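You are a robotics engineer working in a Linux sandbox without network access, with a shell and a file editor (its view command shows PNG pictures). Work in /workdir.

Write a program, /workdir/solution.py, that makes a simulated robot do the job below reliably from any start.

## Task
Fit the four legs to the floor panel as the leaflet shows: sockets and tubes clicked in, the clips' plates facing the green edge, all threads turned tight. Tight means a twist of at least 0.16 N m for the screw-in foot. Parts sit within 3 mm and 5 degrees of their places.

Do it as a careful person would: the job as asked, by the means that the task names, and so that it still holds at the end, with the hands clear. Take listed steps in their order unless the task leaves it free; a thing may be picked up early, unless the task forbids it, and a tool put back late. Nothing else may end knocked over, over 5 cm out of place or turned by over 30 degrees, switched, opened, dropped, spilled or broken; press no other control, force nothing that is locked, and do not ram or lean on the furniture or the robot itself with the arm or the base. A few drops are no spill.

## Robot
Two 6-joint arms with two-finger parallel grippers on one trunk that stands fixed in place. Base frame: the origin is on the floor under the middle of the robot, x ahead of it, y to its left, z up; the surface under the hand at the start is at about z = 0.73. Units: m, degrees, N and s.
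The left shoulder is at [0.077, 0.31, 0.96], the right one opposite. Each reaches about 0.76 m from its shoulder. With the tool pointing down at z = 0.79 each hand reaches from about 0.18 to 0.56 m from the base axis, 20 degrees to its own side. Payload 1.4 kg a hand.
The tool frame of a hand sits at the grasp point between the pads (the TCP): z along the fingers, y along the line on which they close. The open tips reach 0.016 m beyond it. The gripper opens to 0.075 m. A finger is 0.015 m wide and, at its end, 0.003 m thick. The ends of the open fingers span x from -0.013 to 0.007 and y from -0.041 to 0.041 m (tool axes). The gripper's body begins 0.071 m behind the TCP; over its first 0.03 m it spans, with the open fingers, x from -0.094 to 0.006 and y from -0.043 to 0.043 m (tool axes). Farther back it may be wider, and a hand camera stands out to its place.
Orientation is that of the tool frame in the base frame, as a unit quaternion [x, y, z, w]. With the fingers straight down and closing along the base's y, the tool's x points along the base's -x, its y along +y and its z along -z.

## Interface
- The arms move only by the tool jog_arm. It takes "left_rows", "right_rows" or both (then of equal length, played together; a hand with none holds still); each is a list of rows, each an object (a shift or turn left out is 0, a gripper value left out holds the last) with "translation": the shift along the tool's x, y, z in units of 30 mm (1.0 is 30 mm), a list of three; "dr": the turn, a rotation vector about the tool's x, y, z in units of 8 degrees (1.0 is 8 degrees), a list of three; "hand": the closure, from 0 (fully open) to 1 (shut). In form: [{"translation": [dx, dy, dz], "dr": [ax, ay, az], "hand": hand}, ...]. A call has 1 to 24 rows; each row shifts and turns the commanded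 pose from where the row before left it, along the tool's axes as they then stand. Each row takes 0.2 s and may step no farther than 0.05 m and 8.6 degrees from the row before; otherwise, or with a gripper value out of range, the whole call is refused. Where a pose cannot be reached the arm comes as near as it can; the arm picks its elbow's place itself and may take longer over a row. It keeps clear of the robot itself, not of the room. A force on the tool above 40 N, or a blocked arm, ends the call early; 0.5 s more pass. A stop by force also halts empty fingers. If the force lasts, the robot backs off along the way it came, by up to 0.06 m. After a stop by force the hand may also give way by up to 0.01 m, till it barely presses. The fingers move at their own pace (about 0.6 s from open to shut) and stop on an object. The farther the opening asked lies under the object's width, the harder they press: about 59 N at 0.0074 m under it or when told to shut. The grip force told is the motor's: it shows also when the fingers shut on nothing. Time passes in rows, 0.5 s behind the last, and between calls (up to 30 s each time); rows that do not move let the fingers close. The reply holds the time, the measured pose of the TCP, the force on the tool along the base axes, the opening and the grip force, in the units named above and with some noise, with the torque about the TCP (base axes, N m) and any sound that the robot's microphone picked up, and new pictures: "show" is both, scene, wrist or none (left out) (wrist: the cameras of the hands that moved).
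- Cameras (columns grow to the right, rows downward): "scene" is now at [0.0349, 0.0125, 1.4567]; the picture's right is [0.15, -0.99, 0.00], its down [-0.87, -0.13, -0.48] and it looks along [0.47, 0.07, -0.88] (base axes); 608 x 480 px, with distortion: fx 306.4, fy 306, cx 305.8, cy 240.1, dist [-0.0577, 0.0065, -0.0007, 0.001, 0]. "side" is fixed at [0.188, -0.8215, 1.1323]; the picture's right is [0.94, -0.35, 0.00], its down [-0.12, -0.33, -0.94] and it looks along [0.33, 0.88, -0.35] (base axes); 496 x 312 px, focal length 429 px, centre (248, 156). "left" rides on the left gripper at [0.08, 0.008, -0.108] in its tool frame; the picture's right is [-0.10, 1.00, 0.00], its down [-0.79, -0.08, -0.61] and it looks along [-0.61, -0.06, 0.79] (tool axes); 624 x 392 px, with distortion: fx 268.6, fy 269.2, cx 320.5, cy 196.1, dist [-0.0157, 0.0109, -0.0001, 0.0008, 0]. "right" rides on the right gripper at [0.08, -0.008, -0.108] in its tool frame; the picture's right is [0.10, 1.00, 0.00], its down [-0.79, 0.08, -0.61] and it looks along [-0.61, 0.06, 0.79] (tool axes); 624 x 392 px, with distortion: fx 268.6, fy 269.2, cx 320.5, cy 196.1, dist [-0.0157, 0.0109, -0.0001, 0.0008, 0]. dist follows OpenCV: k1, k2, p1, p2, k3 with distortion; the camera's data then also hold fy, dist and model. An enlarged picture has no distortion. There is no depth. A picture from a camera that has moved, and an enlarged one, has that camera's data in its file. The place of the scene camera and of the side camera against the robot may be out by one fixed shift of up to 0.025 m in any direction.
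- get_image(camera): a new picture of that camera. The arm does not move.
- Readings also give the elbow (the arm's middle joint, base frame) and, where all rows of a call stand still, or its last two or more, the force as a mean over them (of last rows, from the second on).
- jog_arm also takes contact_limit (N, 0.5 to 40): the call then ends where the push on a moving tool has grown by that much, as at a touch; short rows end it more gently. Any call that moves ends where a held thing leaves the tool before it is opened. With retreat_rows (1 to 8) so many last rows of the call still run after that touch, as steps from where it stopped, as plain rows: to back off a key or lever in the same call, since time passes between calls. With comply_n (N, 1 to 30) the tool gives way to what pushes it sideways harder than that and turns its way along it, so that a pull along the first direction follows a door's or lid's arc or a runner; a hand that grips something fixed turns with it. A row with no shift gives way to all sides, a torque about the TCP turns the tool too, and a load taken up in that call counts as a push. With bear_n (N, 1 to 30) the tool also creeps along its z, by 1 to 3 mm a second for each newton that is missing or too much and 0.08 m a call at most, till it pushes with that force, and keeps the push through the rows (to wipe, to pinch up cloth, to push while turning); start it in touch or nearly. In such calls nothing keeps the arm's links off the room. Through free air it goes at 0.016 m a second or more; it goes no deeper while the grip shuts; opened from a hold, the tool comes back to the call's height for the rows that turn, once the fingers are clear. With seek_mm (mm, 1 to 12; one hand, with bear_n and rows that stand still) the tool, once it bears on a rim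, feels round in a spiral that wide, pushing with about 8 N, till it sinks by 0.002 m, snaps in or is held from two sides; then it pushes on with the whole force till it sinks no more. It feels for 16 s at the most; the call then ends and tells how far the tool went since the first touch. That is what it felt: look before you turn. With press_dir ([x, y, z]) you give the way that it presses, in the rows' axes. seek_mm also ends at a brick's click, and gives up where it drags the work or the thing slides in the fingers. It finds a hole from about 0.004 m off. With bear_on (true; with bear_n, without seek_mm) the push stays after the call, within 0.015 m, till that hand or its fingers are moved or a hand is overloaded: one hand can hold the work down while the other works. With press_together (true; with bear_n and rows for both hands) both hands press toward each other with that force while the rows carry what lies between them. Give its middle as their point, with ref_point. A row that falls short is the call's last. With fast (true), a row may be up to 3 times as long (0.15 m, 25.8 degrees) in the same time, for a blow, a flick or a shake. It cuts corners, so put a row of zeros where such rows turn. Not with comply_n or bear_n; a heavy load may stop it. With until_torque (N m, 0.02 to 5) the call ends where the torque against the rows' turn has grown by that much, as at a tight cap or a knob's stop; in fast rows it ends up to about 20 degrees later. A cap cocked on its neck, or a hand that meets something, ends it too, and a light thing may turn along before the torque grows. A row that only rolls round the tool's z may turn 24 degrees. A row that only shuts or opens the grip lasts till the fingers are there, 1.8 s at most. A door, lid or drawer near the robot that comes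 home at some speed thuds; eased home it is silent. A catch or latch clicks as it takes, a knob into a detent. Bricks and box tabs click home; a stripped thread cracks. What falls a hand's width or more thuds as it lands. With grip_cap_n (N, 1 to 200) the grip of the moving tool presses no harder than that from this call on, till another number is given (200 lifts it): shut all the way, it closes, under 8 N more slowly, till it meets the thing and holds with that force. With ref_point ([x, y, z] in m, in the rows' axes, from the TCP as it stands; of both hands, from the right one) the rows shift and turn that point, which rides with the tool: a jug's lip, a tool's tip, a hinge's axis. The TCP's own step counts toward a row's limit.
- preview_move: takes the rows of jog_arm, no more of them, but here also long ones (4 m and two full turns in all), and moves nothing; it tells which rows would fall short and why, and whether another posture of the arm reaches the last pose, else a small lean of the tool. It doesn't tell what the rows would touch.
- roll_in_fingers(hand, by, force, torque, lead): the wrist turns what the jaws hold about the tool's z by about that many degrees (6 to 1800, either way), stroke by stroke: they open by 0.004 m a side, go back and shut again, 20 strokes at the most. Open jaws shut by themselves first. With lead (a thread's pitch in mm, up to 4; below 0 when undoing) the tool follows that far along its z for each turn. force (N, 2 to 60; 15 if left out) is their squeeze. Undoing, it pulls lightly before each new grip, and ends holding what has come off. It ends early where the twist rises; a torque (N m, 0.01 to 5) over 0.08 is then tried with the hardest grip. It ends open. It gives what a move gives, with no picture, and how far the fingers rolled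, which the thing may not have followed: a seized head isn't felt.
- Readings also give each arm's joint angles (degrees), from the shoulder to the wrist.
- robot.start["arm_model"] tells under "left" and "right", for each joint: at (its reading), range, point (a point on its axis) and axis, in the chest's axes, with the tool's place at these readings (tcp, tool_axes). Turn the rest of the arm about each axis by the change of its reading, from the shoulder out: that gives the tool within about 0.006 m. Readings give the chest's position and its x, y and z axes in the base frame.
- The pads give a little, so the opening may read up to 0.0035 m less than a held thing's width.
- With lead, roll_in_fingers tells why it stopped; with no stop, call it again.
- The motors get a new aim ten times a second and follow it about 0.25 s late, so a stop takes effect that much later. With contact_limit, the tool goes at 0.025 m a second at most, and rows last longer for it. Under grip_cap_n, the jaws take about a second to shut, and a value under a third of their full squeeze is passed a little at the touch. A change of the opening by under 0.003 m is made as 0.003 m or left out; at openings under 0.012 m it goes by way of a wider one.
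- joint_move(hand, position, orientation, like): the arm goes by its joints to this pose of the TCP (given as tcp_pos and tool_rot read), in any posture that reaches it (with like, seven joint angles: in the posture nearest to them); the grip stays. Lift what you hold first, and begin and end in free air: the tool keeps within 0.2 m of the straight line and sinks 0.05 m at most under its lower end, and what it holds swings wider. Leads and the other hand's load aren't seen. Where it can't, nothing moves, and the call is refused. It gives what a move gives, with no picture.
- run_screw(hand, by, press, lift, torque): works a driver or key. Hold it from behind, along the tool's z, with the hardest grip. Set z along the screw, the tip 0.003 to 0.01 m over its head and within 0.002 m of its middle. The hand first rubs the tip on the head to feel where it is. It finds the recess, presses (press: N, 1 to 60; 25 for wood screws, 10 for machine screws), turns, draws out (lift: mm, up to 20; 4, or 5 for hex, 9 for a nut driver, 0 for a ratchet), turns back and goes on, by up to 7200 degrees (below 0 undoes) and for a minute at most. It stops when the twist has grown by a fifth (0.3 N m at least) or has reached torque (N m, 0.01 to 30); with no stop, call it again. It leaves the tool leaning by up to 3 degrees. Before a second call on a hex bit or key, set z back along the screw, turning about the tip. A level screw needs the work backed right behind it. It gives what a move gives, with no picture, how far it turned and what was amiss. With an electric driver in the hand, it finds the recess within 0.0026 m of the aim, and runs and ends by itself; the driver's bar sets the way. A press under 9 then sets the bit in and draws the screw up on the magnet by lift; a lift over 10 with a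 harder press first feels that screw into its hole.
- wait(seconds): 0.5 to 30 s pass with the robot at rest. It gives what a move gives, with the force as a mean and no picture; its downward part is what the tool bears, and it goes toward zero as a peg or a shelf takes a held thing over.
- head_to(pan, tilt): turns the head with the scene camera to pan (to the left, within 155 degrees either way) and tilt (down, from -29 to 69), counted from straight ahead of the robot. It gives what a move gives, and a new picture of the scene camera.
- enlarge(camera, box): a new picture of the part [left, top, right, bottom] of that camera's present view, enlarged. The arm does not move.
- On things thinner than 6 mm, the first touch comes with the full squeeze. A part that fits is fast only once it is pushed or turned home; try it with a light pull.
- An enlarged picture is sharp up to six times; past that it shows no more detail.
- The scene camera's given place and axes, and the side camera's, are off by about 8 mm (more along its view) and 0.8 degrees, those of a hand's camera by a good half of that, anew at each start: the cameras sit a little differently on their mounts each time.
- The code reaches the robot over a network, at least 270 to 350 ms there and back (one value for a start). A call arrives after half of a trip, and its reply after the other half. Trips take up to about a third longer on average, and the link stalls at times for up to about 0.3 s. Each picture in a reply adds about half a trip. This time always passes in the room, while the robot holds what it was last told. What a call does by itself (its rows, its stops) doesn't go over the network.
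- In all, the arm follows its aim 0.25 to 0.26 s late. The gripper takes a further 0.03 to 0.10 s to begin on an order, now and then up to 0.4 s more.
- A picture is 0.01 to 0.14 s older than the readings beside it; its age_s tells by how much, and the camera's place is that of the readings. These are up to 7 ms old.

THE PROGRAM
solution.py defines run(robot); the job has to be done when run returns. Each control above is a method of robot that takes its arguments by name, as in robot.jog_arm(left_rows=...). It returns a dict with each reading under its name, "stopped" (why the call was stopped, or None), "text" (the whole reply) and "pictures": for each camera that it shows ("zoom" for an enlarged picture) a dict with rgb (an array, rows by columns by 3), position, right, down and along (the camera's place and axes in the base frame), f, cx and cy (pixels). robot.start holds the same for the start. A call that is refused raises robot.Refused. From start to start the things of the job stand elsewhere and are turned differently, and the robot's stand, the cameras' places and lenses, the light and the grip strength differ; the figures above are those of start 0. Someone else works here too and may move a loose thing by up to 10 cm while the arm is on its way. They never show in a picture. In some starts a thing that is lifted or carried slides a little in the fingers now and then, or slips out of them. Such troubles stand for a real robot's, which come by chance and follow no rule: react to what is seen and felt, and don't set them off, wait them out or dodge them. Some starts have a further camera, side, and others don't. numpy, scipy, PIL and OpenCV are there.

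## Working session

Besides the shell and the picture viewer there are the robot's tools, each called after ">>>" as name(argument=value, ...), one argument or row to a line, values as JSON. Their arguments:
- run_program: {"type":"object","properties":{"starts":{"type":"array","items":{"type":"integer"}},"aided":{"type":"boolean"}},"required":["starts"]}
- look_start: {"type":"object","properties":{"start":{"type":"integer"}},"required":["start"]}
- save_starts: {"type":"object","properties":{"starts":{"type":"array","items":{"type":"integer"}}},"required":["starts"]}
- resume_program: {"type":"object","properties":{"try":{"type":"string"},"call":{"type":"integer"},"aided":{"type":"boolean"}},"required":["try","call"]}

Start 0 reads:
time: 0.0
left_tcp_pos: [0.2727, 0.4448, 0.9551]
left_tool_rot: [-0.006, 1.0, -0.001, -0.01]
left_wrist_force: [0.0, 0.4, -0.3]
left_torque: [0.01, 0.02, -0.01]
left_width: 0.0749
left_gripper_force: 0.1
left_joint angles: [-29.2, 6.2, 0.0, 103.9, 70.9, 90.4, -28.6]
left_elbow: [0.1022, 0.324, 1.222]
right_tcp_pos: [0.3016, -0.1379, 0.9581]
right_tool_rot: [-0.008, 1.0, 0.006, -0.002]
right_wrist_force: [0.2, 0.7, 0.2]
right_torque: [0.0, -0.02, 0.03]
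right_width: 0.0749
right_gripper_force: 0.1
right_joint angles: [29.4, 12.4, 0.0, 95.9, 71.6, 89.3, 28.5]
right_elbow: [0.127, -0.2622, 1.2179]
chest position: [0.0001, 0.0001, 0.9599]
chest axes: [[1.0, 0.0004, 0.0], [-0.0004, 1.0, 0.0], [0.0, 0.0, 1.0]]
head pan, tilt: [8.8, 61.5]
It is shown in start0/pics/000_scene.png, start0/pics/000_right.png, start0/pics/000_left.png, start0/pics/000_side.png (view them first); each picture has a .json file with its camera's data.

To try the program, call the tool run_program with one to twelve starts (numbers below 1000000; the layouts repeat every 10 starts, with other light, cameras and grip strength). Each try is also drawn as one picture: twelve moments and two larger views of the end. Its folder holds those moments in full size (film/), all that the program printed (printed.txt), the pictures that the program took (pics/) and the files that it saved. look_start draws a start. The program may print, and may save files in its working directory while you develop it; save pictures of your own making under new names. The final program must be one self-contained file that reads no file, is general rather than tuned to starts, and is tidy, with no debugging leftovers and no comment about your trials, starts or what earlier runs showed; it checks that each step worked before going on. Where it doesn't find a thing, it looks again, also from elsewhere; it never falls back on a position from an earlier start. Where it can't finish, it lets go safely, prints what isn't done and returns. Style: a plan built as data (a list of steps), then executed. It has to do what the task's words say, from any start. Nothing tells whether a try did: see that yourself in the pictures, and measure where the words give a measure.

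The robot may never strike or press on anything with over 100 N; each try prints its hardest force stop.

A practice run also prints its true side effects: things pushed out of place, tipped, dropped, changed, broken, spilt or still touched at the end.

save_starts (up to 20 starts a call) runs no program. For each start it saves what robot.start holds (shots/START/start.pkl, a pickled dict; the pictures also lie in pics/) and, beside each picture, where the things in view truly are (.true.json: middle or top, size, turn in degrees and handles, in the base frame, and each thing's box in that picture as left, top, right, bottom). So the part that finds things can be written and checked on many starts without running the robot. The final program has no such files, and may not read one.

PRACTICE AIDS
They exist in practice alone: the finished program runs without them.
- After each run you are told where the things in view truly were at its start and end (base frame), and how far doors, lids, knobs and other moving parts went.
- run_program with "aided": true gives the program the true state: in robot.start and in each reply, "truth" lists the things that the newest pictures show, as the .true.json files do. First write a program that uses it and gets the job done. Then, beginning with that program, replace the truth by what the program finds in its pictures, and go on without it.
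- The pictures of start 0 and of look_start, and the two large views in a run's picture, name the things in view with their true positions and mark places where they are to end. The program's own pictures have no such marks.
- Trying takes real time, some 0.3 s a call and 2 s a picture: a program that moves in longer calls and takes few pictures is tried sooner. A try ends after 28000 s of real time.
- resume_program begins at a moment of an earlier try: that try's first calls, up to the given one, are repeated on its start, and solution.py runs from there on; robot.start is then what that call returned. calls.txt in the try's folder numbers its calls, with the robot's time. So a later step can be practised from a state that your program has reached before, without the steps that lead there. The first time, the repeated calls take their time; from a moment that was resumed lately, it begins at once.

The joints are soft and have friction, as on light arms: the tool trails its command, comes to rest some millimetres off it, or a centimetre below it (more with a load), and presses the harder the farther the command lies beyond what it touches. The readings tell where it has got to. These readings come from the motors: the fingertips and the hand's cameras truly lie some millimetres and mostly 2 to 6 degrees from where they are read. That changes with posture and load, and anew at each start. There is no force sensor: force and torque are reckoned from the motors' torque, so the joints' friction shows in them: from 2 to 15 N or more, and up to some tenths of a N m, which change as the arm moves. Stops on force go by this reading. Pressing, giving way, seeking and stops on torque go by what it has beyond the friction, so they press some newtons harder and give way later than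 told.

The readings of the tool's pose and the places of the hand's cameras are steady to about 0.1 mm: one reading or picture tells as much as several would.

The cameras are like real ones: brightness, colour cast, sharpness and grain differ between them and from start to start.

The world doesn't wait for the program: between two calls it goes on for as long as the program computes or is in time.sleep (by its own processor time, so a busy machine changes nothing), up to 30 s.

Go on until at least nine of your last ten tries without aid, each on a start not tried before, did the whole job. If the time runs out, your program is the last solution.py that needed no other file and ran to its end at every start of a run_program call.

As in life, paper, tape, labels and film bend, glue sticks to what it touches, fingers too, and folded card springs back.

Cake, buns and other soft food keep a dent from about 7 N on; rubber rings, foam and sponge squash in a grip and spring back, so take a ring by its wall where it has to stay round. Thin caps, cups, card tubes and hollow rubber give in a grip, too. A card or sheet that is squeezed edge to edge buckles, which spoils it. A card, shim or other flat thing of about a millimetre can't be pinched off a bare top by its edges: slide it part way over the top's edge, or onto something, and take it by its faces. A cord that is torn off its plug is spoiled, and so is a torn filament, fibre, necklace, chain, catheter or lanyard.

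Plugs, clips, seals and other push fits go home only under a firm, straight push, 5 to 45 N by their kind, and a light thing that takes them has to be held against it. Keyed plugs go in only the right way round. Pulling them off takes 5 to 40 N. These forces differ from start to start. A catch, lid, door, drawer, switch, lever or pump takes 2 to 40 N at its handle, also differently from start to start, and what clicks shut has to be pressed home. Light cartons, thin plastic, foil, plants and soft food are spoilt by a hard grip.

```bash
cd /workdir && ls -laR . | head -50 && for f in start0/pics/*.json; do echo $f; cat $f; echo; done; nproc; free -g; python3 --version
```

```text
.:
total 16
drwxr-xr-x  4 agent agent 4096 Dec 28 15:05 .
drwxr-xr-x 22 root  root  4096 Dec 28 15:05 ..
drwxr-xr-x  2 agent agent 4096 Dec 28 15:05 pics
drwxr-xr-x  3 agent agent 4096 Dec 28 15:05 start0

./pics:
total 8
drwxr-xr-x 2 agent agent 4096 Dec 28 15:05 .
drwxr-xr-x 4 agent agent 4096 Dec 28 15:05 ..

./start0:
total 12
drwxr-xr-x 3 agent agent 4096 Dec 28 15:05 .
drwxr-xr-x 4 agent agent 4096 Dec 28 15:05 ..
drwxr-xr-x 2 agent agent 4096 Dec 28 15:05 pics

./start0/pics:
total 1484
drwxr-xr-x 2 agent agent   4096 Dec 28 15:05 .
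drwxr-xr-x 3 agent agent   4096 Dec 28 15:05 ..
-rw-r--r-- 1 agent agent    278 Jan  1  1970 000_left.json
-rw-r--r-- 1 agent agent 324939 Jan  1  1970 000_left.png
-rw-r--r-- 1 agent agent    276 Jan  1  1970 000_right.json
-rw-r--r-- 1 agent agent 398171 Jan  1  1970 000_right.png
-rw-r--r-- 1 agent agent    273 Jan  1  1970 000_scene.json
-rw-r--r-- 1 agent agent 492241 Jan  1  1970 000_scene.png
-rw-r--r-- 1 agent agent    197 Jan  1  1970 000_side.json
-rw-r--r-- 1 agent agent 267811 Jan  1  1970 000_side.png
start0/pics/000_left.json
{"position": [0.1942, 0.4521, 1.0646], "right": [0.0867, 0.9962, -0.0043], "down": [0.7993, -0.0669, 0.5973], "along": [0.5947, -0.0553, -0.802], "f": 268.6, "cx": 320.5, "cy": 196.1, "fy": 269.2, "dist": [-0.0157, 0.0109, -0.0001, 0.0008, 0], "model": "radial", "age_s": 0.054}
start0/pics/000_right.json
{"position": [0.2219, -0.148, 1.0648], "right": [-0.1115, 0.9937, 0.0114], "down": [0.7874, 0.0814, 0.611], "along": [0.6062, 0.0772, -0.7916], "f": 268.6, "cx": 320.5, "cy": 196.1, "fy": 269.2, "dist": [-0.0157, 0.0109, -0.0001, 0.0008, 0], "model": "radial", "age_s": 0.044}
start0/pics/000_scene.json
{"position": [0.0349, 0.0125, 1.4567], "right": [0.1525, -0.9883, 0.0], "down": [-0.8686, -0.134, -0.477], "along": [0.4714, 0.0727, -0.8789], "f": 306.4, "cx": 305.8, "cy": 240.1, "fy": 306.0, "dist": [-0.0577, 0.0065, -0.0007, 0.001, 0], "model": "radial", "age_s": 0.05}
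start0/pics/000_side.json
{"position": [0.188, -0.8215, 1.1323], "right": [0.9375, -0.3481, 0.0], "down": [-0.1229, -0.3311, -0.9355], "along": [0.3256, 0.877, -0.3532], "f": 428.6, "cx": 248.0, "cy": 156.0, "age_s": 0.095}
2
               total        used        free      shared  buff/cache   available
Mem:               3           0           3           0           0           3
Swap:              0           0           0
Python 3.13.15
```

View /workdir/start0/pics/000_scene.png

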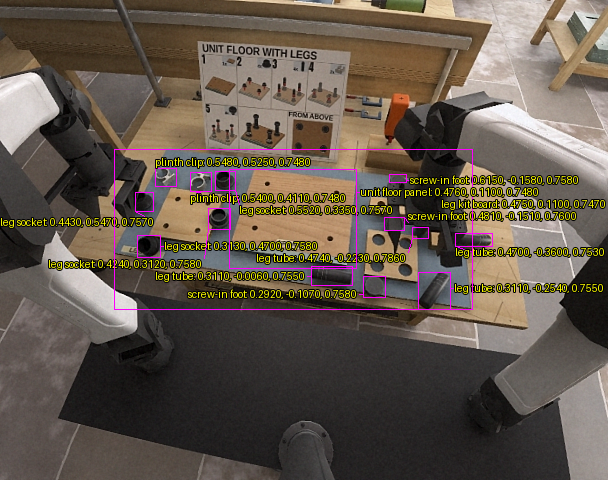

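View /workdir/start0/pics/000_right.png

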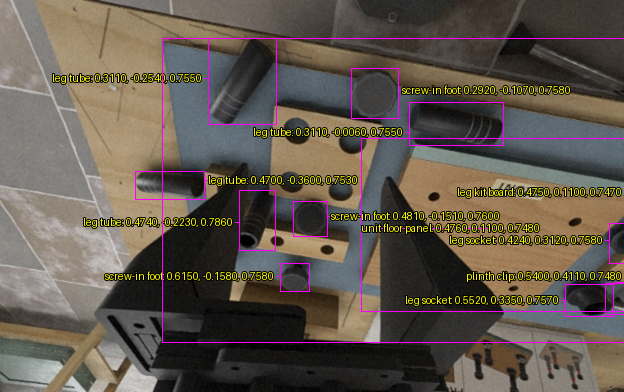

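View /workdir/start0/pics/000_left.png

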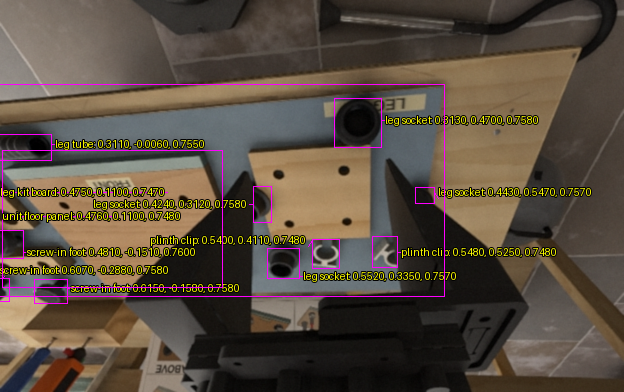

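View /workdir/start0/pics/000_side.png

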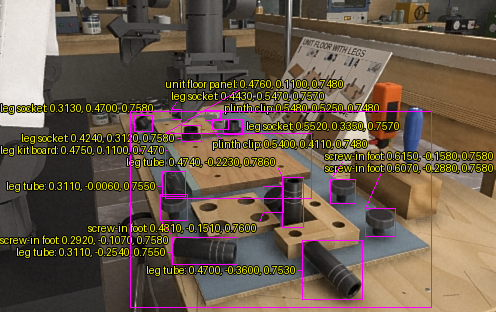

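>>> save_starts(
  starts=[0,1,2,3,4,5,6,7,8,9,10,11,12,13,14,15,16,17,18,19],
)

```text
shots/0: start.pkl, pics/000_scene.true.json, pics/000_right.true.json, pics/000_left.true.json, pics/000_side.true.json
shots/1: start.pkl, pics/000_scene.true.json, pics/000_right.true.json, pics/000_left.true.json, pics/000_side.true.json
shots/2: start.pkl, pics/000_scene.true.json, pics/000_right.true.json, pics/000_left.true.json, pics/000_side.true.json
shots/3: start.pkl, pics/000_scene.true.json, pics/000_right.true.json, pics/000_left.true.json, pics/000_side.true.json
shots/4: start.pkl, pics/000_scene.true.json, pics/000_right.true.json, pics/000_left.true.json, pics/000_side.true.json
shots/5: start.pkl, pics/000_scene.true.json, pics/000_right.true.json, pics/000_left.true.json, pics/000_side.true.json
shots/6: start.pkl, pics/000_scene.true.json, pics/000_right.true.json, pics/000_left.true.json, pics/000_side.true.json
shots/7: start.pkl, pics/000_scene.true.json, pics/000_right.true.json, pics/000_left.true.json, pics/000_side.true.json
shots/8: start.pkl, pics/000_scene.true.json, pics/000_right.true.json, pics/000_left.true.json, pics/000_side.true.json
shots/9: start.pkl, pics/000_scene.true.json, pics/000_right.true.json, pics/000_left.true.json, pics/000_side.true.json
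shots/10: start.pkl, pics/000_scene.true.json, pics/000_right.true.json, pics/000_left.true.json, pics/000_side.true.json
shots/11: start.pkl, pics/000_scene.true.json, pics/000_right.true.json, pics/000_left.true.json, pics/000_side.true.json
shots/12: start.pkl, pics/000_scene.true.json, pics/000_right.true.json, pics/000_left.true.json, pics/000_side.true.json
shots/13: start.pkl, pics/000_scene.true.json, pics/000_right.true.json, pics/000_left.true.json, pics/000_side.true.json
shots/14: start.pkl, pics/000_scene.true.json, pics/000_right.true.json, pics/000_left.true.json, pics/000_side.true.json
shots/15: start.pkl, pics/000_scene.true.json, pics/000_right.true.json, pics/000_left.true.json, pics/000_side.true.json
shots/16: start.pkl, pics/000_scene.true.json, pics/000_right.true.json, pics/000_left.true.json, pics/000_side.true.json
shots/17: start.pkl, pics/000_scene.true.json, pics/000_right.true.json, pics/000_left.true.json, pics/000_side.true.json
shots/18: start.pkl, pics/000_scene.true.json, pics/000_right.true.json, pics/000_left.true.json, pics/000_side.true.json
shots/19: start.pkl, pics/000_scene.true.json, pics/000_right.true.json, pics/000_left.true.json, pics/000_side.true.json
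```

```bash
cd /workdir && ls -R . | head -60
```

```text
.:
pics
shots
start0

./pics:

./shots:
0
1
10
11
12
13
14
15
16
17
18
19
2
3
4
5
6
7
8
9

./shots/0:
pics
start.pkl

./shots/0/pics:
000_left.json
000_left.png
000_left.true.json
000_right.json
000_right.png
000_right.true.json
000_scene.json
000_scene.png
000_scene.true.json
000_side.json
000_side.png
000_side.true.json

./shots/1:
pics
start.pkl

./shots/1/pics:
000_left.json
000_left.png
000_left.true.json
000_right.json
000_right.png
000_right.true.json
000_scene.json
000_scene.png
```

```bash
cd /workdir && cat shots/0/pics/000_scene.true.json; echo; python3 -c "
import pickle
d=pickle.load(open('shots/0/start.pkl','rb'))
for k,v in d.items():
    if k=='pictures':
        for c,p in v.items(): print(c,{a:(b if a!='rgb' else b.shape) for a,b in p.items()})
    else: print(repr(k),':',v)
"; pip list 2>/dev/null
```

```text
{"time_s": 0.0, "things": [{"name": "plinth clip", "centre": [0.548, 0.525, 0.748], "size": [0.042, 0.053, 0.018], "yaw": -30.0, "tilt": 0, "foot_top_z": [0.739, 0.757], "box": [155, 168, 176, 186]}, {"name": "plinth clip", "centre": [0.54, 0.411, 0.748], "size": [0.042, 0.053, 0.018], "yaw": 80.0, "tilt": 0, "foot_top_z": [0.739, 0.757], "box": [190, 172, 211, 191]}, {"name": "leg socket", "centre": [0.313, 0.47, 0.758], "size": [0.056, 0.056, 0.037], "yaw": 45.0, "tilt": 26, "foot_top_z": [0.724, 0.792], "box": [137, 235, 160, 257]}, {"name": "leg tube", "centre": [0.311, -0.254, 0.755], "size": [0.032, 0.032, 0.095], "yaw": 59.0, "tilt": 90, "foot_top_z": [0.739, 0.771], "box": [418, 272, 450, 309]}, {"name": "screw-in foot", "centre": [0.607, -0.288, 0.758], "size": [0.048, 0.048, 0.039], "yaw": 6.0, "tilt": 0, "foot_top_z": [0.739, 0.778]}, {"name": "leg socket", "centre": [0.443,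 0.547, 0.757], "size": [0.056, 0.056, 0.037], "yaw": 16.0, "tilt": 0, "foot_top_z": [0.739, 0.776], "box": [135, 192, 153, 211]}, {"name": "leg tube", "centre": [0.47, -0.36, 0.753], "size": [0.032, 0.032, 0.095], "yaw": -77.0, "tilt": 101, "foot_top_z": [0.729, 0.778], "box": [455, 233, 492, 246]}, {"name": "screw-in foot", "centre": [0.481, -0.151, 0.76], "size": [0.048, 0.048, 0.039], "yaw": 19.0, "tilt": 34, "foot_top_z": [0.726, 0.793], "box": [384, 217, 404, 230]}, {"name": "leg socket", "centre": [0.552, 0.335, 0.757], "size": [0.056, 0.056, 0.037], "yaw": 29.0, "tilt": 0, "foot_top_z": [0.739, 0.776], "box": [215, 171, 235, 190]}, {"name": "leg tube", "centre": [0.474, -0.223, 0.786], "size": [0.032, 0.032, 0.095], "yaw": 79.0, "tilt": 0, "foot_top_z": [0.739, 0.834], "box": [412, 227, 428, 238]}, {"name": "screw-in foot", "centre": [0.615, -0.158, 0.758], "size": [0.048, 0.048, 0.039], "yaw": -42.0, "tilt": 0, "foot_top_z": [0.739, 0.778], "box": [389, 174, 406, 182]}, {"name": "leg socket", "centre": [0.424, 0.312, 0.758], "size": [0.056, 0.056, 0.037], "yaw": -166.0, "tilt": 10, "foot_top_z": [0.734, 0.783], "box": [208, 208, 230, 229]}, {"name": "leg tube", "centre": [0.311, -0.006, 0.755], "size": [0.032, 0.032, 0.095], "yaw": 15.0, "tilt": 90, "foot_top_z": [0.739, 0.771], "box": [311, 266, 352, 285]}, {"name": "screw-in foot", "centre": [0.292, -0.107, 0.758], "size": [0.048, 0.048, 0.039], "yaw": -24.0, "tilt": 0, "foot_top_z": [0.739, 0.778], "box": [363, 276, 385, 297]}, {"name": "leg kit board", "centre": [0.475, 0.11, 0.747], "size": [0.92, 0.38, 0.035], "yaw": -90.0, "tilt": 0, "foot_top_z": [0.73, 0.765], "box": [114, 149, 472, 309]}, {"name": "unit floor panel", "centre": [0.476, 0.11, 0.748], "size": [0.3, 0.268, 0.018], "yaw": -90.0, "tilt": 0,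 "foot_top_z": [0.739, 0.757], "box": [229, 169, 356, 268]}]}
'stopped' : None
'text' : time: 0.0
left_tcp_pos: [0.2727, 0.4448, 0.9551]
left_tool_rot: [-0.006, 1.0, -0.001, -0.01]
left_wrist_force: [0.0, 0.4, -0.3]
left_torque: [0.01, 0.02, -0.01]
left_width: 0.0749
left_gripper_force: 0.1
left_joint angles: [-29.2, 6.2, 0.0, 103.9, 70.9, 90.4, -28.6]
left_elbow: [0.1022, 0.324, 1.222]
right_tcp_pos: [0.3016, -0.1379, 0.9581]
right_tool_rot: [-0.008, 1.0, 0.006, -0.002]
right_wrist_force: [0.2, 0.7, 0.2]
right_torque: [0.0, -0.02, 0.03]
right_width: 0.0749
right_gripper_force: 0.1
right_joint angles: [29.4, 12.4, 0.0, 95.9, 71.6, 89.3, 28.5]
right_elbow: [0.127, -0.2622, 1.2179]
chest position: [0.0001, 0.0001, 0.9599]
chest axes: [[1.0, 0.0004, 0.0], [-0.0004, 1.0, 0.0], [0.0, 0.0, 1.0]]
head pan, tilt: [8.8, 61.5]
'time' : 0.0
'left_tcp_pos' : [0.2727, 0.4448, 0.9551]
'left_tool_rot' : [-0.006, 1.0, -0.001, -0.01]
'left_wrist_force' : [0.0, 0.4, -0.3]
'left_torque' : [0.01, 0.02, -0.01]
'left_width' : 0.0749
'left_gripper_force' : 0.1
'left_joint angles' : [-29.2, 6.2, 0.0, 103.9, 70.9, 90.4, -28.6]
'left_elbow' : [0.1022, 0.324, 1.222]
'right_tcp_pos' : [0.3016, -0.1379, 0.9581]
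'right_tool_rot' : [-0.008, 1.0, 0.006, -0.002]
'right_wrist_force' : [0.2, 0.7, 0.2]
'right_torque' : [0.0, -0.02, 0.03]
'right_width' : 0.0749
'right_gripper_force' : 0.1
'right_joint angles' : [29.4, 12.4, 0.0, 95.9, 71.6, 89.3, 28.5]
'right_elbow' : [0.127, -0.2622, 1.2179]
'chest position' : [0.0001, 0.0001, 0.9599]
'chest axes' : [[1.0, 0.0004, 0.0], [-0.0004, 1.0, 0.0], [0.0, 0.0, 1.0]]
'head pan, tilt' : [8.8, 61.5]
scene {'position': array([0.0349, 0.0125, 1.4567]), 'right': array([ 0.1525, -0.9883,  0.    ]), 'down': array([-0.8686, -0.134 , -0.477 ]), 'along': array([ 0.4714,  0.0727, -0.8789]), 'f': 306.4, 'cx': 305.8, 'cy': 240.1, 'fy': 306.0, 'dist': array([-0.0577,  0.0065, -0.0007,  0.001 ,  0.    ]), 'model': 'radial', 'age_s': 0.05, 'rgb': (480, 608, 3)}
right {'position': array([ 0.2219, -0.148 ,  1.0648]), 'right': array([-0.1115,  0.9937,  0.0114]), 'down': array([0.7874, 0.0814, 0.611 ]), 'along': array([ 0.6062,  0.0772, -0.7916]), 'f': 268.6, 'cx': 320.5, 'cy': 196.1, 'fy': 269.2, 'dist': array([-0.0157,  0.0109, -0.0001,  0.0008,  0.    ]), 'model': 'radial', 'age_s': 0.044, 'rgb': (392, 624, 3)}
left {'position': array([0.1942, 0.4521, 1.0646]), 'right': array([ 0.0867,  0.9962, -0.0043]), 'down': array([ 0.7993, -0.0669,  0.5973]), 'along': array([ 0.5947, -0.0553, -0.802 ]), 'f': 268.6, 'cx': 320.5, 'cy': 196.1, 'fy': 269.2, 'dist': array([-0.0157,  0.0109, -0.0001,  0.0008,  0.    ]), 'model': 'radial', 'age_s': 0.054, 'rgb': (392, 624, 3)}
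side {'position': array([ 0.188 , -0.8215,  1.1323]), 'right': array([ 0.9375, -0.3481,  0.    ]), 'down': array([-0.1229, -0.3311, -0.9355]), 'along': array([ 0.3256,  0.877 , -0.3532]), 'f': 428.6, 'cx': 248.0, 'cy': 156.0, 'age_s': 0.095, 'rgb': (312, 496, 3)}
'arm_model' : {'left': {'at': [-29.24, 6.21, 0.0, 103.88, 70.94, 90.4, -28.58], 'range': [[-148.0, 173.0], [-88.0, 118.0], [0.0, 0.0], [2.0, 175.0], [-88.0, 88.0], [2.0, 178.0], [-118.0, 118.0]], 'point': [[0.06, 0.3, -0.0409], [0.0775, 0.3097, 0.0], [0.0775, 0.3097, 0.0], [0.1024, 0.3237, 0.2625], [0.3211, 0.4462, 0.2347], [0.3544, 0.4648, 0.16], [0.3193, 0.4454, 0.1254]], 'axis': [[0.0, 0.0, -1.0], [-0.4885, 0.8726, 0.0], [0.0, 0.0, 0.0], [-0.4885, 0.8726, 0.0], [-0.4885, 0.8726, 0.0], [0.8725, 0.4884, -0.0179], [0.019, 0.0026, 0.9998]], 'slides': [False, False, False, False, False, False, False], 'tcp': [0.2728, 0.4446, -0.0048], 'tool_axes': [[-0.9998, -0.0114, 0.019], [-0.0114, 0.9999, -0.0024], [-0.019, -0.0026, -0.9998]]}, 'right': {'at': [29.36, 12.36, 0.0, 95.89, 71.57, 89.35, 28.51], 'range': [[-148.0, 173.0], [-88.0, 118.0], [0.0, 0.0], [2.0, 175.0], [-88.0, 88.0], [2.0, 178.0], [-118.0, 118.0]], 'point': [[0.06, -0.3, -0.0409], [0.0774, -0.2902, 0.0], [0.0774, -0.2902, 0.0], [0.1267, -0.2625, 0.2579], [0.3458, -0.1392, 0.2381], [0.3805, -0.1197, 0.1643], [0.346, -0.1387, 0.1288]], 'axis': [[0.0, 0.0, 1.0], [-0.4902, 0.8716, 0.0], [0.0, 0.0, 0.0], [-0.4902, 0.8716, 0.0], [-0.4902, 0.8716, 0.0], [-0.8716, -0.4902, -0.0031], [-0.0029, 0.0114, -0.9999]], 'slides': [False, False, False, False, False, False, False], 'tcp': [0.3016, -0.1379, -0.002], 'tool_axes': [[-0.9999, -0.0149, 0.0027], [-0.0148, 0.9998, 0.0114], [-0.0029, 0.0114, -0.9999]]}}
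```

```bash
cd /workdir && mkdir -p v && python3 -c "
from PIL import Image
im=Image.open('shots/0/pics/000_scene.png').crop((90,30,540,330)).resize((1800,1200),Image.BICUBIC); im.save('v/a.png')
"
```

```text
(no output)
```

View /workdir/v/a.png

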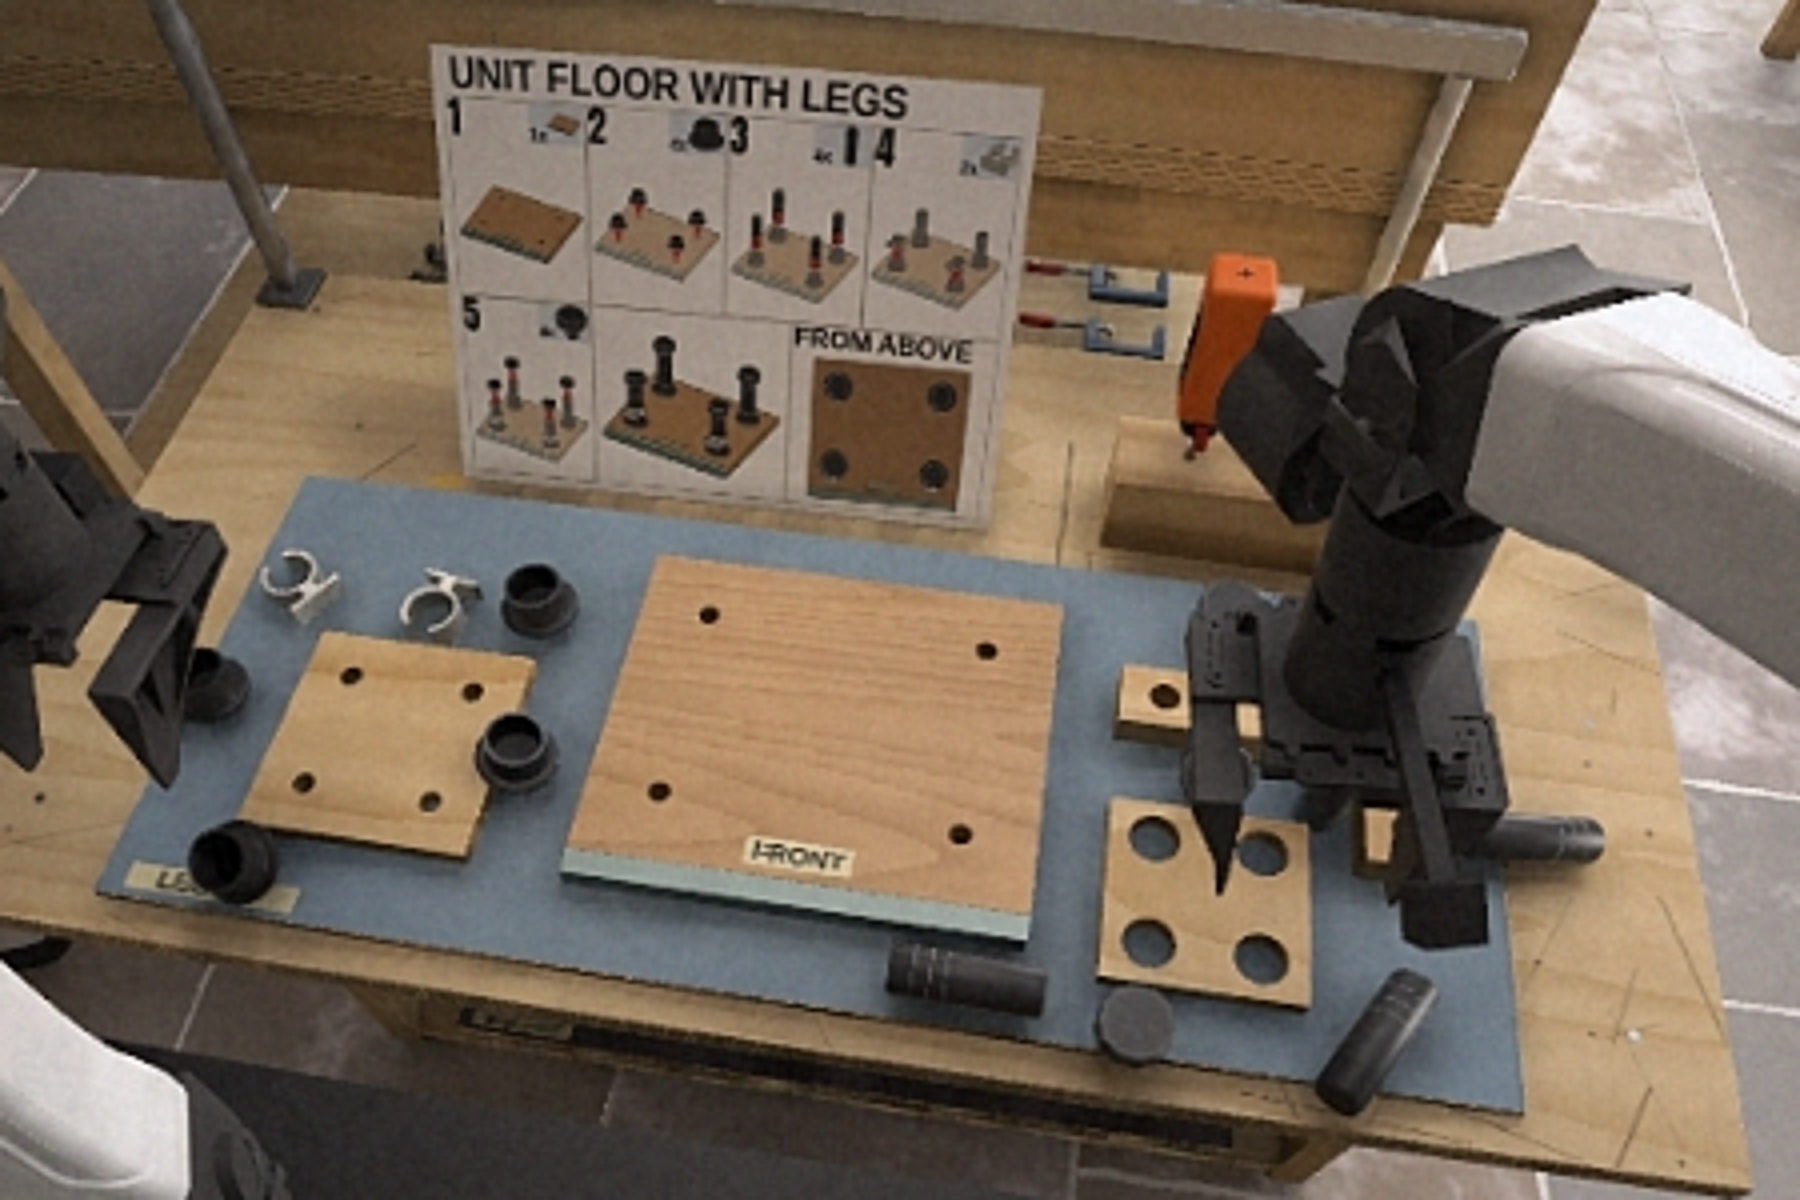

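```bash
cd /workdir && python3 -c "
from PIL import Image
ims=[Image.open(f'shots/{i}/pics/000_scene.png') for i in range(20)]
print([i.size for i in ims])
for k,rng in enumerate([range(1,5),range(5,9),[9,10,11,12]]):
    W=Image.new('RGB',(1824,1260))
    for j,i in enumerate(rng):
        W.paste(ims[i].crop((0,0,608,420)).resize((912,630),Image.BICUBIC),((j%2)*912,(j//2)*630))
    W.save(f'v/m{k}.png')
"
python3 - <<'E'
import json,glob
for s in range(12):
    th={}
    for f in glob.glob(f'/workdir/shots/{s}/pics/*.true.json'):
        for t in json.load(open(f))['things']:
            th[(t['name'],tuple(t['centre']))]=t
    print('---',s)
    for k,t in sorted(th.items()):
        print(' ',t['name'][:14].ljust(14),t['centre'],t['size'] if s in(1,) or 'panel' in t['name'] or 'board' in t['name'] else '',t['yaw'],t['tilt'])
E
```

```text
[(608, 480), (608, 480), (608, 480), (608, 480), (608, 480), (608, 480), (608, 480), (608, 480), (608, 480), (608, 480), (608, 480), (608, 480), (608, 480), (608, 480), (608, 480), (608, 480), (608, 480), (608, 480), (608, 480), (608, 480)]
--- 0
  leg kit board  [0.475, 0.11, 0.747] [0.92, 0.38, 0.035] -90.0 0
  leg socket     [0.313, 0.47, 0.758]  45.0 26
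  leg socket     [0.424, 0.312, 0.758]  -166.0 10
  leg socket     [0.443, 0.547, 0.757]  16.0 0
  leg socket     [0.552, 0.335, 0.757]  29.0 0
  leg tube       [0.311, -0.254, 0.755]  59.0 90
  leg tube       [0.311, -0.006, 0.755]  15.0 90
  leg tube       [0.47, -0.36, 0.753]  -77.0 101
  leg tube       [0.474, -0.223, 0.786]  79.0 0
  plinth clip    [0.54, 0.411, 0.748]  80.0 0
  plinth clip    [0.548, 0.525, 0.748]  -30.0 0
  screw-in foot  [0.292, -0.107, 0.758]  -24.0 0
  screw-in foot  [0.481, -0.151, 0.76]  19.0 34
  screw-in foot  [0.607, -0.288, 0.758]  6.0 0
  screw-in foot  [0.615, -0.158, 0.758]  -42.0 0
  unit floor pan [0.476, 0.11, 0.748] [0.3, 0.268, 0.018] -90.0 0
--- 1
  leg kit board  [0.475, -0.04, 0.747] [0.92, 0.38, 0.035] -90.0 0
  leg socket     [0.298, 0.312, 0.757] [0.056, 0.056, 0.037] 123.0 0
  leg socket     [0.344, 0.393, 0.757] [0.056, 0.056, 0.037] -177.0 0
  leg socket     [0.361, 0.158, 0.758] [0.056, 0.056, 0.037] -83.0 26
  leg socket     [0.509, 0.372, 0.757] [0.056, 0.056, 0.037] 93.0 0
  leg tube       [0.39, -0.434, 0.755] [0.032, 0.032, 0.095] 163.0 90
  leg tube       [0.485, -0.256, 0.755] [0.032, 0.032, 0.095] 168.0 90
  leg tube       [0.581, -0.481, 0.755] [0.032, 0.032, 0.095] 85.0 90
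  leg tube       [0.643, -0.368, 0.755] [0.032, 0.032, 0.095] 43.0 90
  plinth clip    [0.528, 0.166, 0.748] [0.042, 0.053, 0.018] 126.0 0
  plinth clip    [0.593, 0.348, 0.748] [0.042, 0.053, 0.018] -61.0 0
  screw-in foot  [0.321, -0.413, 0.758] [0.048, 0.048, 0.039] 86.0 0
  screw-in foot  [0.432, -0.334, 0.758] [0.048, 0.048, 0.039] -159.0 0
  screw-in foot  [0.463, -0.473, 0.759] [0.048, 0.048, 0.039] -44.0 8
  screw-in foot  [0.633, -0.277, 0.758] [0.048, 0.048, 0.039] 147.0 0
  unit floor pan [0.476, -0.04, 0.748] [0.3, 0.268, 0.018] -90.0 0
--- 2
  leg kit board  [0.525, 0.06, 0.747] [0.92, 0.38, 0.035] -90.0 0
  leg socket     [0.345, 0.416, 0.757]  -127.0 0
  leg socket     [0.426, 0.249, 0.758]  -1.0 26
  leg socket     [0.499, 0.461, 0.758]  10.0 6
  leg socket     [0.528, 0.252, 0.758]  107.0 26
  leg tube       [0.359, 0.122, 0.755]  16.0 90
  leg tube       [0.381, -0.301, 0.755]  94.0 90
  leg tube       [0.397, -0.349, 0.755]  88.0 90
  leg tube       [0.661, -0.291, 0.755]  2.0 90
  plinth clip    [0.636, 0.397, 0.748]  -3.0 0
  plinth clip    [0.707, 0.329, 0.748]  -3.0 0
  screw-in foot  [0.344, -0.122, 0.758]  -130.0 0
  screw-in foot  [0.494, -0.411, 0.749]  35.0 0
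  screw-in foot  [0.53, -0.172, 0.76]  162.0 33
  screw-in foot  [0.617, -0.356, 0.762]  -72.0 2
  unit floor pan [0.526, 0.06, 0.748] [0.3, 0.268, 0.018] -90.0 0
--- 3
  leg kit board  [0.475, 0.11, 0.747] [0.92, 0.38, 0.035] -90.0 0
  leg socket     [0.334, 0.458, 0.758]  -2.0 13
  leg socket     [0.38, 0.36, 0.76]  -90.0 0
  leg socket     [0.462, 0.307, 0.758]  -69.0 26
  leg socket     [0.47, 0.45, 0.76]  -90.0 0
  leg tube       [0.295, 0.038, 0.755]  -54.0 90
  leg tube       [0.299, -0.101, 0.755]  -32.0 90
  leg tube       [0.399, -0.336, 0.755]  49.0 90
  leg tube       [0.594, -0.159, 0.755]  154.0 90
  plinth clip    [0.391, 0.532, 0.748]  134.0 0
  plinth clip    [0.577, 0.494, 0.748]  9.0 0
  screw-in foot  [0.322, -0.269, 0.758]  93.0 0
  screw-in foot  [0.402, -0.274, 0.758]  -171.0 0
  screw-in foot  [0.47, -0.105, 0.758]  -43.0 0
  screw-in foot  [0.621, -0.29, 0.758]  72.0 0
  unit floor pan [0.476, 0.11, 0.748] [0.3, 0.268, 0.018] -90.0 0
--- 4
  leg kit board  [0.425, 0.06, 0.747] [0.92, 0.38, 0.035] -90.0 0
  leg socket     [0.28, 0.289, 0.758]  148.0 26
  leg socket     [0.386, 0.253, 0.758]  -159.0 26
  leg socket     [0.386, 0.496, 0.757]  -66.0 0
  leg socket     [0.504, 0.279, 0.757]  -49.0 0
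  leg tube       [0.439, -0.229, 0.755]  -177.0 90
  leg tube       [0.439, -0.163, 0.786]  -69.0 0
  leg tube       [0.541, -0.152, 0.755]  160.0 90
  leg tube       [0.604, -0.025, 0.755]  -155.0 90
  plinth clip    [0.579, 0.376, 0.748]  -3.0 0
  plinth clip    [0.609, 0.092, 0.748]  -115.0 0
  screw-in foot  [0.244, -0.101, 0.758]  -155.0 0
  screw-in foot  [0.301, -0.326, 0.758]  -169.0 0
  screw-in foot  [0.489, -0.447, 0.749]  24.0 180
  screw-in foot  [0.564, -0.216, 0.758]  175.0 0
  unit floor pan [0.426, 0.06, 0.748] [0.3, 0.268, 0.018] -90.0 0
--- 5
  leg kit board  [0.425, 0.01, 0.747] [0.92, 0.38, 0.035] -90.0 0
  leg socket     [0.251, 0.292, 0.757]  -128.0 0
  leg socket     [0.279, 0.412, 0.758]  -158.0 26
  leg socket     [0.466, 0.213, 0.758]  179.0 26
  leg socket     [0.542, 0.232, 0.757]  115.0 0
  leg tube       [0.239, -0.27, 0.755]  -15.0 90
  leg tube       [0.438, -0.205, 0.755]  -173.0 90
  leg tube       [0.447, -0.441, 0.755]  54.0 90
  leg tube       [0.559, -0.416, 0.755]  56.0 90
  plinth clip    [0.421, 0.437, 0.748]  -14.0 0
  plinth clip    [0.558, 0.422, 0.748]  162.0 0
  screw-in foot  [0.263, -0.346, 0.758]  -158.0 0
  screw-in foot  [0.351, -0.348, 0.757]  26.0 56
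  screw-in foot  [0.38, -0.442, 0.758]  -14.0 0
  screw-in foot  [0.598, -0.291, 0.758]  82.0 0
  unit floor pan [0.426, 0.01, 0.748] [0.3, 0.268, 0.018] -90.0 0
--- 6
  leg socket     [0.289, 0.23, 0.757]  -93.0 0
  leg socket     [0.296, 0.339, 0.757]  8.0 0
  leg socket     [0.379, 0.539, 0.757]  -111.0 0
  leg socket     [0.63, 0.475, 0.757]  22.0 0
  leg tube       [0.299, -0.103, 0.755]  8.0 90
  leg tube       [0.381, -0.323, 0.755]  107.0 90
  leg tube       [0.596, -0.166, 0.755]  -70.0 90
  leg tube       [0.636, -0.27, 0.755]  -32.0 90
  plinth clip    [0.546, 0.524, 0.748]  63.0 0
  plinth clip    [0.661, 0.188, 0.748]  -61.0 0
  screw-in foot  [0.305, -0.273, 0.758]  -63.0 0
  screw-in foot  [0.455, -0.425, 0.749]  14.0 180
  screw-in foot  [0.488, -0.223, 0.757]  -51.0 55
  screw-in foot  [0.576, -0.366, 0.75]  -173.0 63
  unit floor pan [0.476, 0.11, 0.748] [0.3, 0.268, 0.018] -90.0 0
--- 7
  leg kit board  [0.475, -0.09, 0.747] [0.92, 0.38, 0.035] -90.0 0
  leg socket     [0.299, 0.309, 0.757]  167.0 0
  leg socket     [0.317, 0.218, 0.758]  -122.0 5
  leg socket     [0.448, 0.34, 0.757]  -21.0 0
  leg socket     [0.548, 0.167, 0.757]  -18.0 0
  leg tube       [0.354, -0.451, 0.755]  -160.0 90
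  leg tube       [0.428, -0.534, 0.755]  -52.0 90
  leg tube       [0.478, -0.416, 0.786]  105.0 0
  leg tube       [0.634, -0.482, 0.755]  -13.0 90
  plinth clip    [0.567, 0.32, 0.748]  -86.0 0
  plinth clip    [0.658, 0.147, 0.748]  -27.0 0
  screw-in foot  [0.308, -0.388, 0.758]  -16.0 0
  screw-in foot  [0.31, -0.306, 0.758]  108.0 0
  screw-in foot  [0.564, -0.534, 0.758]  8.0 0
  screw-in foot  [0.607, -0.336, 0.758]  -65.0 0
  unit floor pan [0.476, -0.09, 0.748] [0.3, 0.268, 0.018] -90.0 0
--- 8
  leg socket     [0.302, 0.203, 0.757]  -87.0 0
  leg socket     [0.315, 0.279, 0.757]  92.0 0
  leg socket     [0.545, 0.435, 0.757]  106.0 0
  leg socket     [0.649, 0.341, 0.757]  -57.0 0
  leg tube       [0.302, -0.094, 0.755]  150.0 90
  leg tube       [0.306, 0.017, 0.755]  -29.0 90
  leg tube       [0.488, -0.3, 0.755]  -179.0 90
  leg tube       [0.554, -0.429, 0.755]  -78.0 90
  plinth clip    [0.564, 0.353, 0.748]  -70.0 0
  plinth clip    [0.625, 0.219, 0.748]  156.0 0
  screw-in foot  [0.375, -0.384, 0.758]  133.0 0
  screw-in foot  [0.481, -0.512, 0.749]  105.0 180
  screw-in foot  [0.535, -0.215, 0.762]  -90.0 0
  screw-in foot  [0.616, -0.289, 0.758]  165.0 0
--- 9
  cross screwdri [0.68, -0.201, 0.831]  -90.0 1
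  electric cross [0.679, -0.118, 0.889]  -90.0 0
  leg socket     [0.269, 0.455, 0.758]  -153.0 26
  leg socket     [0.419, 0.513, 0.757]  -173.0 0
  leg socket     [0.473, 0.427, 0.758]  17.0 26
  leg socket     [0.572, 0.35, 0.757]  121.0 0
  leg tube       [0.238, -0.03, 0.755]  -40.0 90
  leg tube       [0.505, -0.367, 0.752]  -73.0 99
  leg tube       [0.542, -0.264, 0.755]  176.0 90
  leg tube       [0.554, -0.186, 0.755]  -138.0 90
  plinth clip    [0.249, 0.315, 0.748]  130.0 0
  plinth clip    [0.565, 0.453, 0.748]  -68.0 0
  screw-in foot  [0.277, -0.242, 0.758]  6.0 0
  screw-in foot  [0.367, -0.349, 0.758]  -162.0 0
  screw-in foot  [0.422, -0.214, 0.758]  -5.0 0
  screw-in foot  [0.598, -0.107, 0.758]  -12.0 0
--- 10
  cross screwdri [0.73, -0.201, 0.831]  -90.0 1
  leg kit board  [0.475, 0.11, 0.747] [0.92, 0.38, 0.035] -90.0 0
  leg socket     [0.313, 0.47, 0.758]  45.0 26
  leg socket     [0.424, 0.312, 0.758]  -166.0 10
  leg socket     [0.443, 0.547, 0.757]  16.0 0
  leg socket     [0.552, 0.335, 0.757]  29.0 0
  leg tube       [0.311, -0.254, 0.755]  58.0 90
  leg tube       [0.311, -0.006, 0.755]  15.0 90
  leg tube       [0.47, -0.361, 0.753]  -78.0 101
  leg tube       [0.474, -0.223, 0.786]  79.0 0
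  plinth clip    [0.54, 0.411, 0.748]  80.0 0
  plinth clip    [0.548, 0.524, 0.748]  -30.0 0
  screw-in foot  [0.292, -0.107, 0.758]  -24.0 0
  screw-in foot  [0.481, -0.151, 0.76]  19.0 34
  screw-in foot  [0.607, -0.288, 0.758]  6.0 0
  screw-in foot  [0.615, -0.158, 0.758]  -42.0 0
--- 11
  leg kit board  [0.475, -0.04, 0.747] [0.92, 0.38, 0.035] -90.0 0
  leg socket     [0.298, 0.312, 0.757]  123.0 0
  leg socket     [0.344, 0.393, 0.757]  -177.0 0
  leg socket     [0.361, 0.158, 0.758]  -83.0 26
  leg socket     [0.509, 0.372, 0.757]  93.0 0
  leg tube       [0.39, -0.434, 0.755]  163.0 90
  leg tube       [0.485, -0.256, 0.755]  168.0 90
  leg tube       [0.581, -0.481, 0.755]  85.0 90
  leg tube       [0.643, -0.368, 0.755]  43.0 90
  plinth clip    [0.528, 0.166, 0.748]  126.0 0
  plinth clip    [0.593, 0.348, 0.748]  -61.0 0
  screw-in foot  [0.321, -0.413, 0.758]  86.0 0
  screw-in foot  [0.432, -0.334, 0.758]  -159.0 0
  screw-in foot  [0.463, -0.473, 0.759]  -44.0 8
  screw-in foot  [0.633, -0.277, 0.758]  147.0 0
  unit floor pan [0.476, -0.04, 0.748] [0.3, 0.268, 0.018] -90.0 0
```

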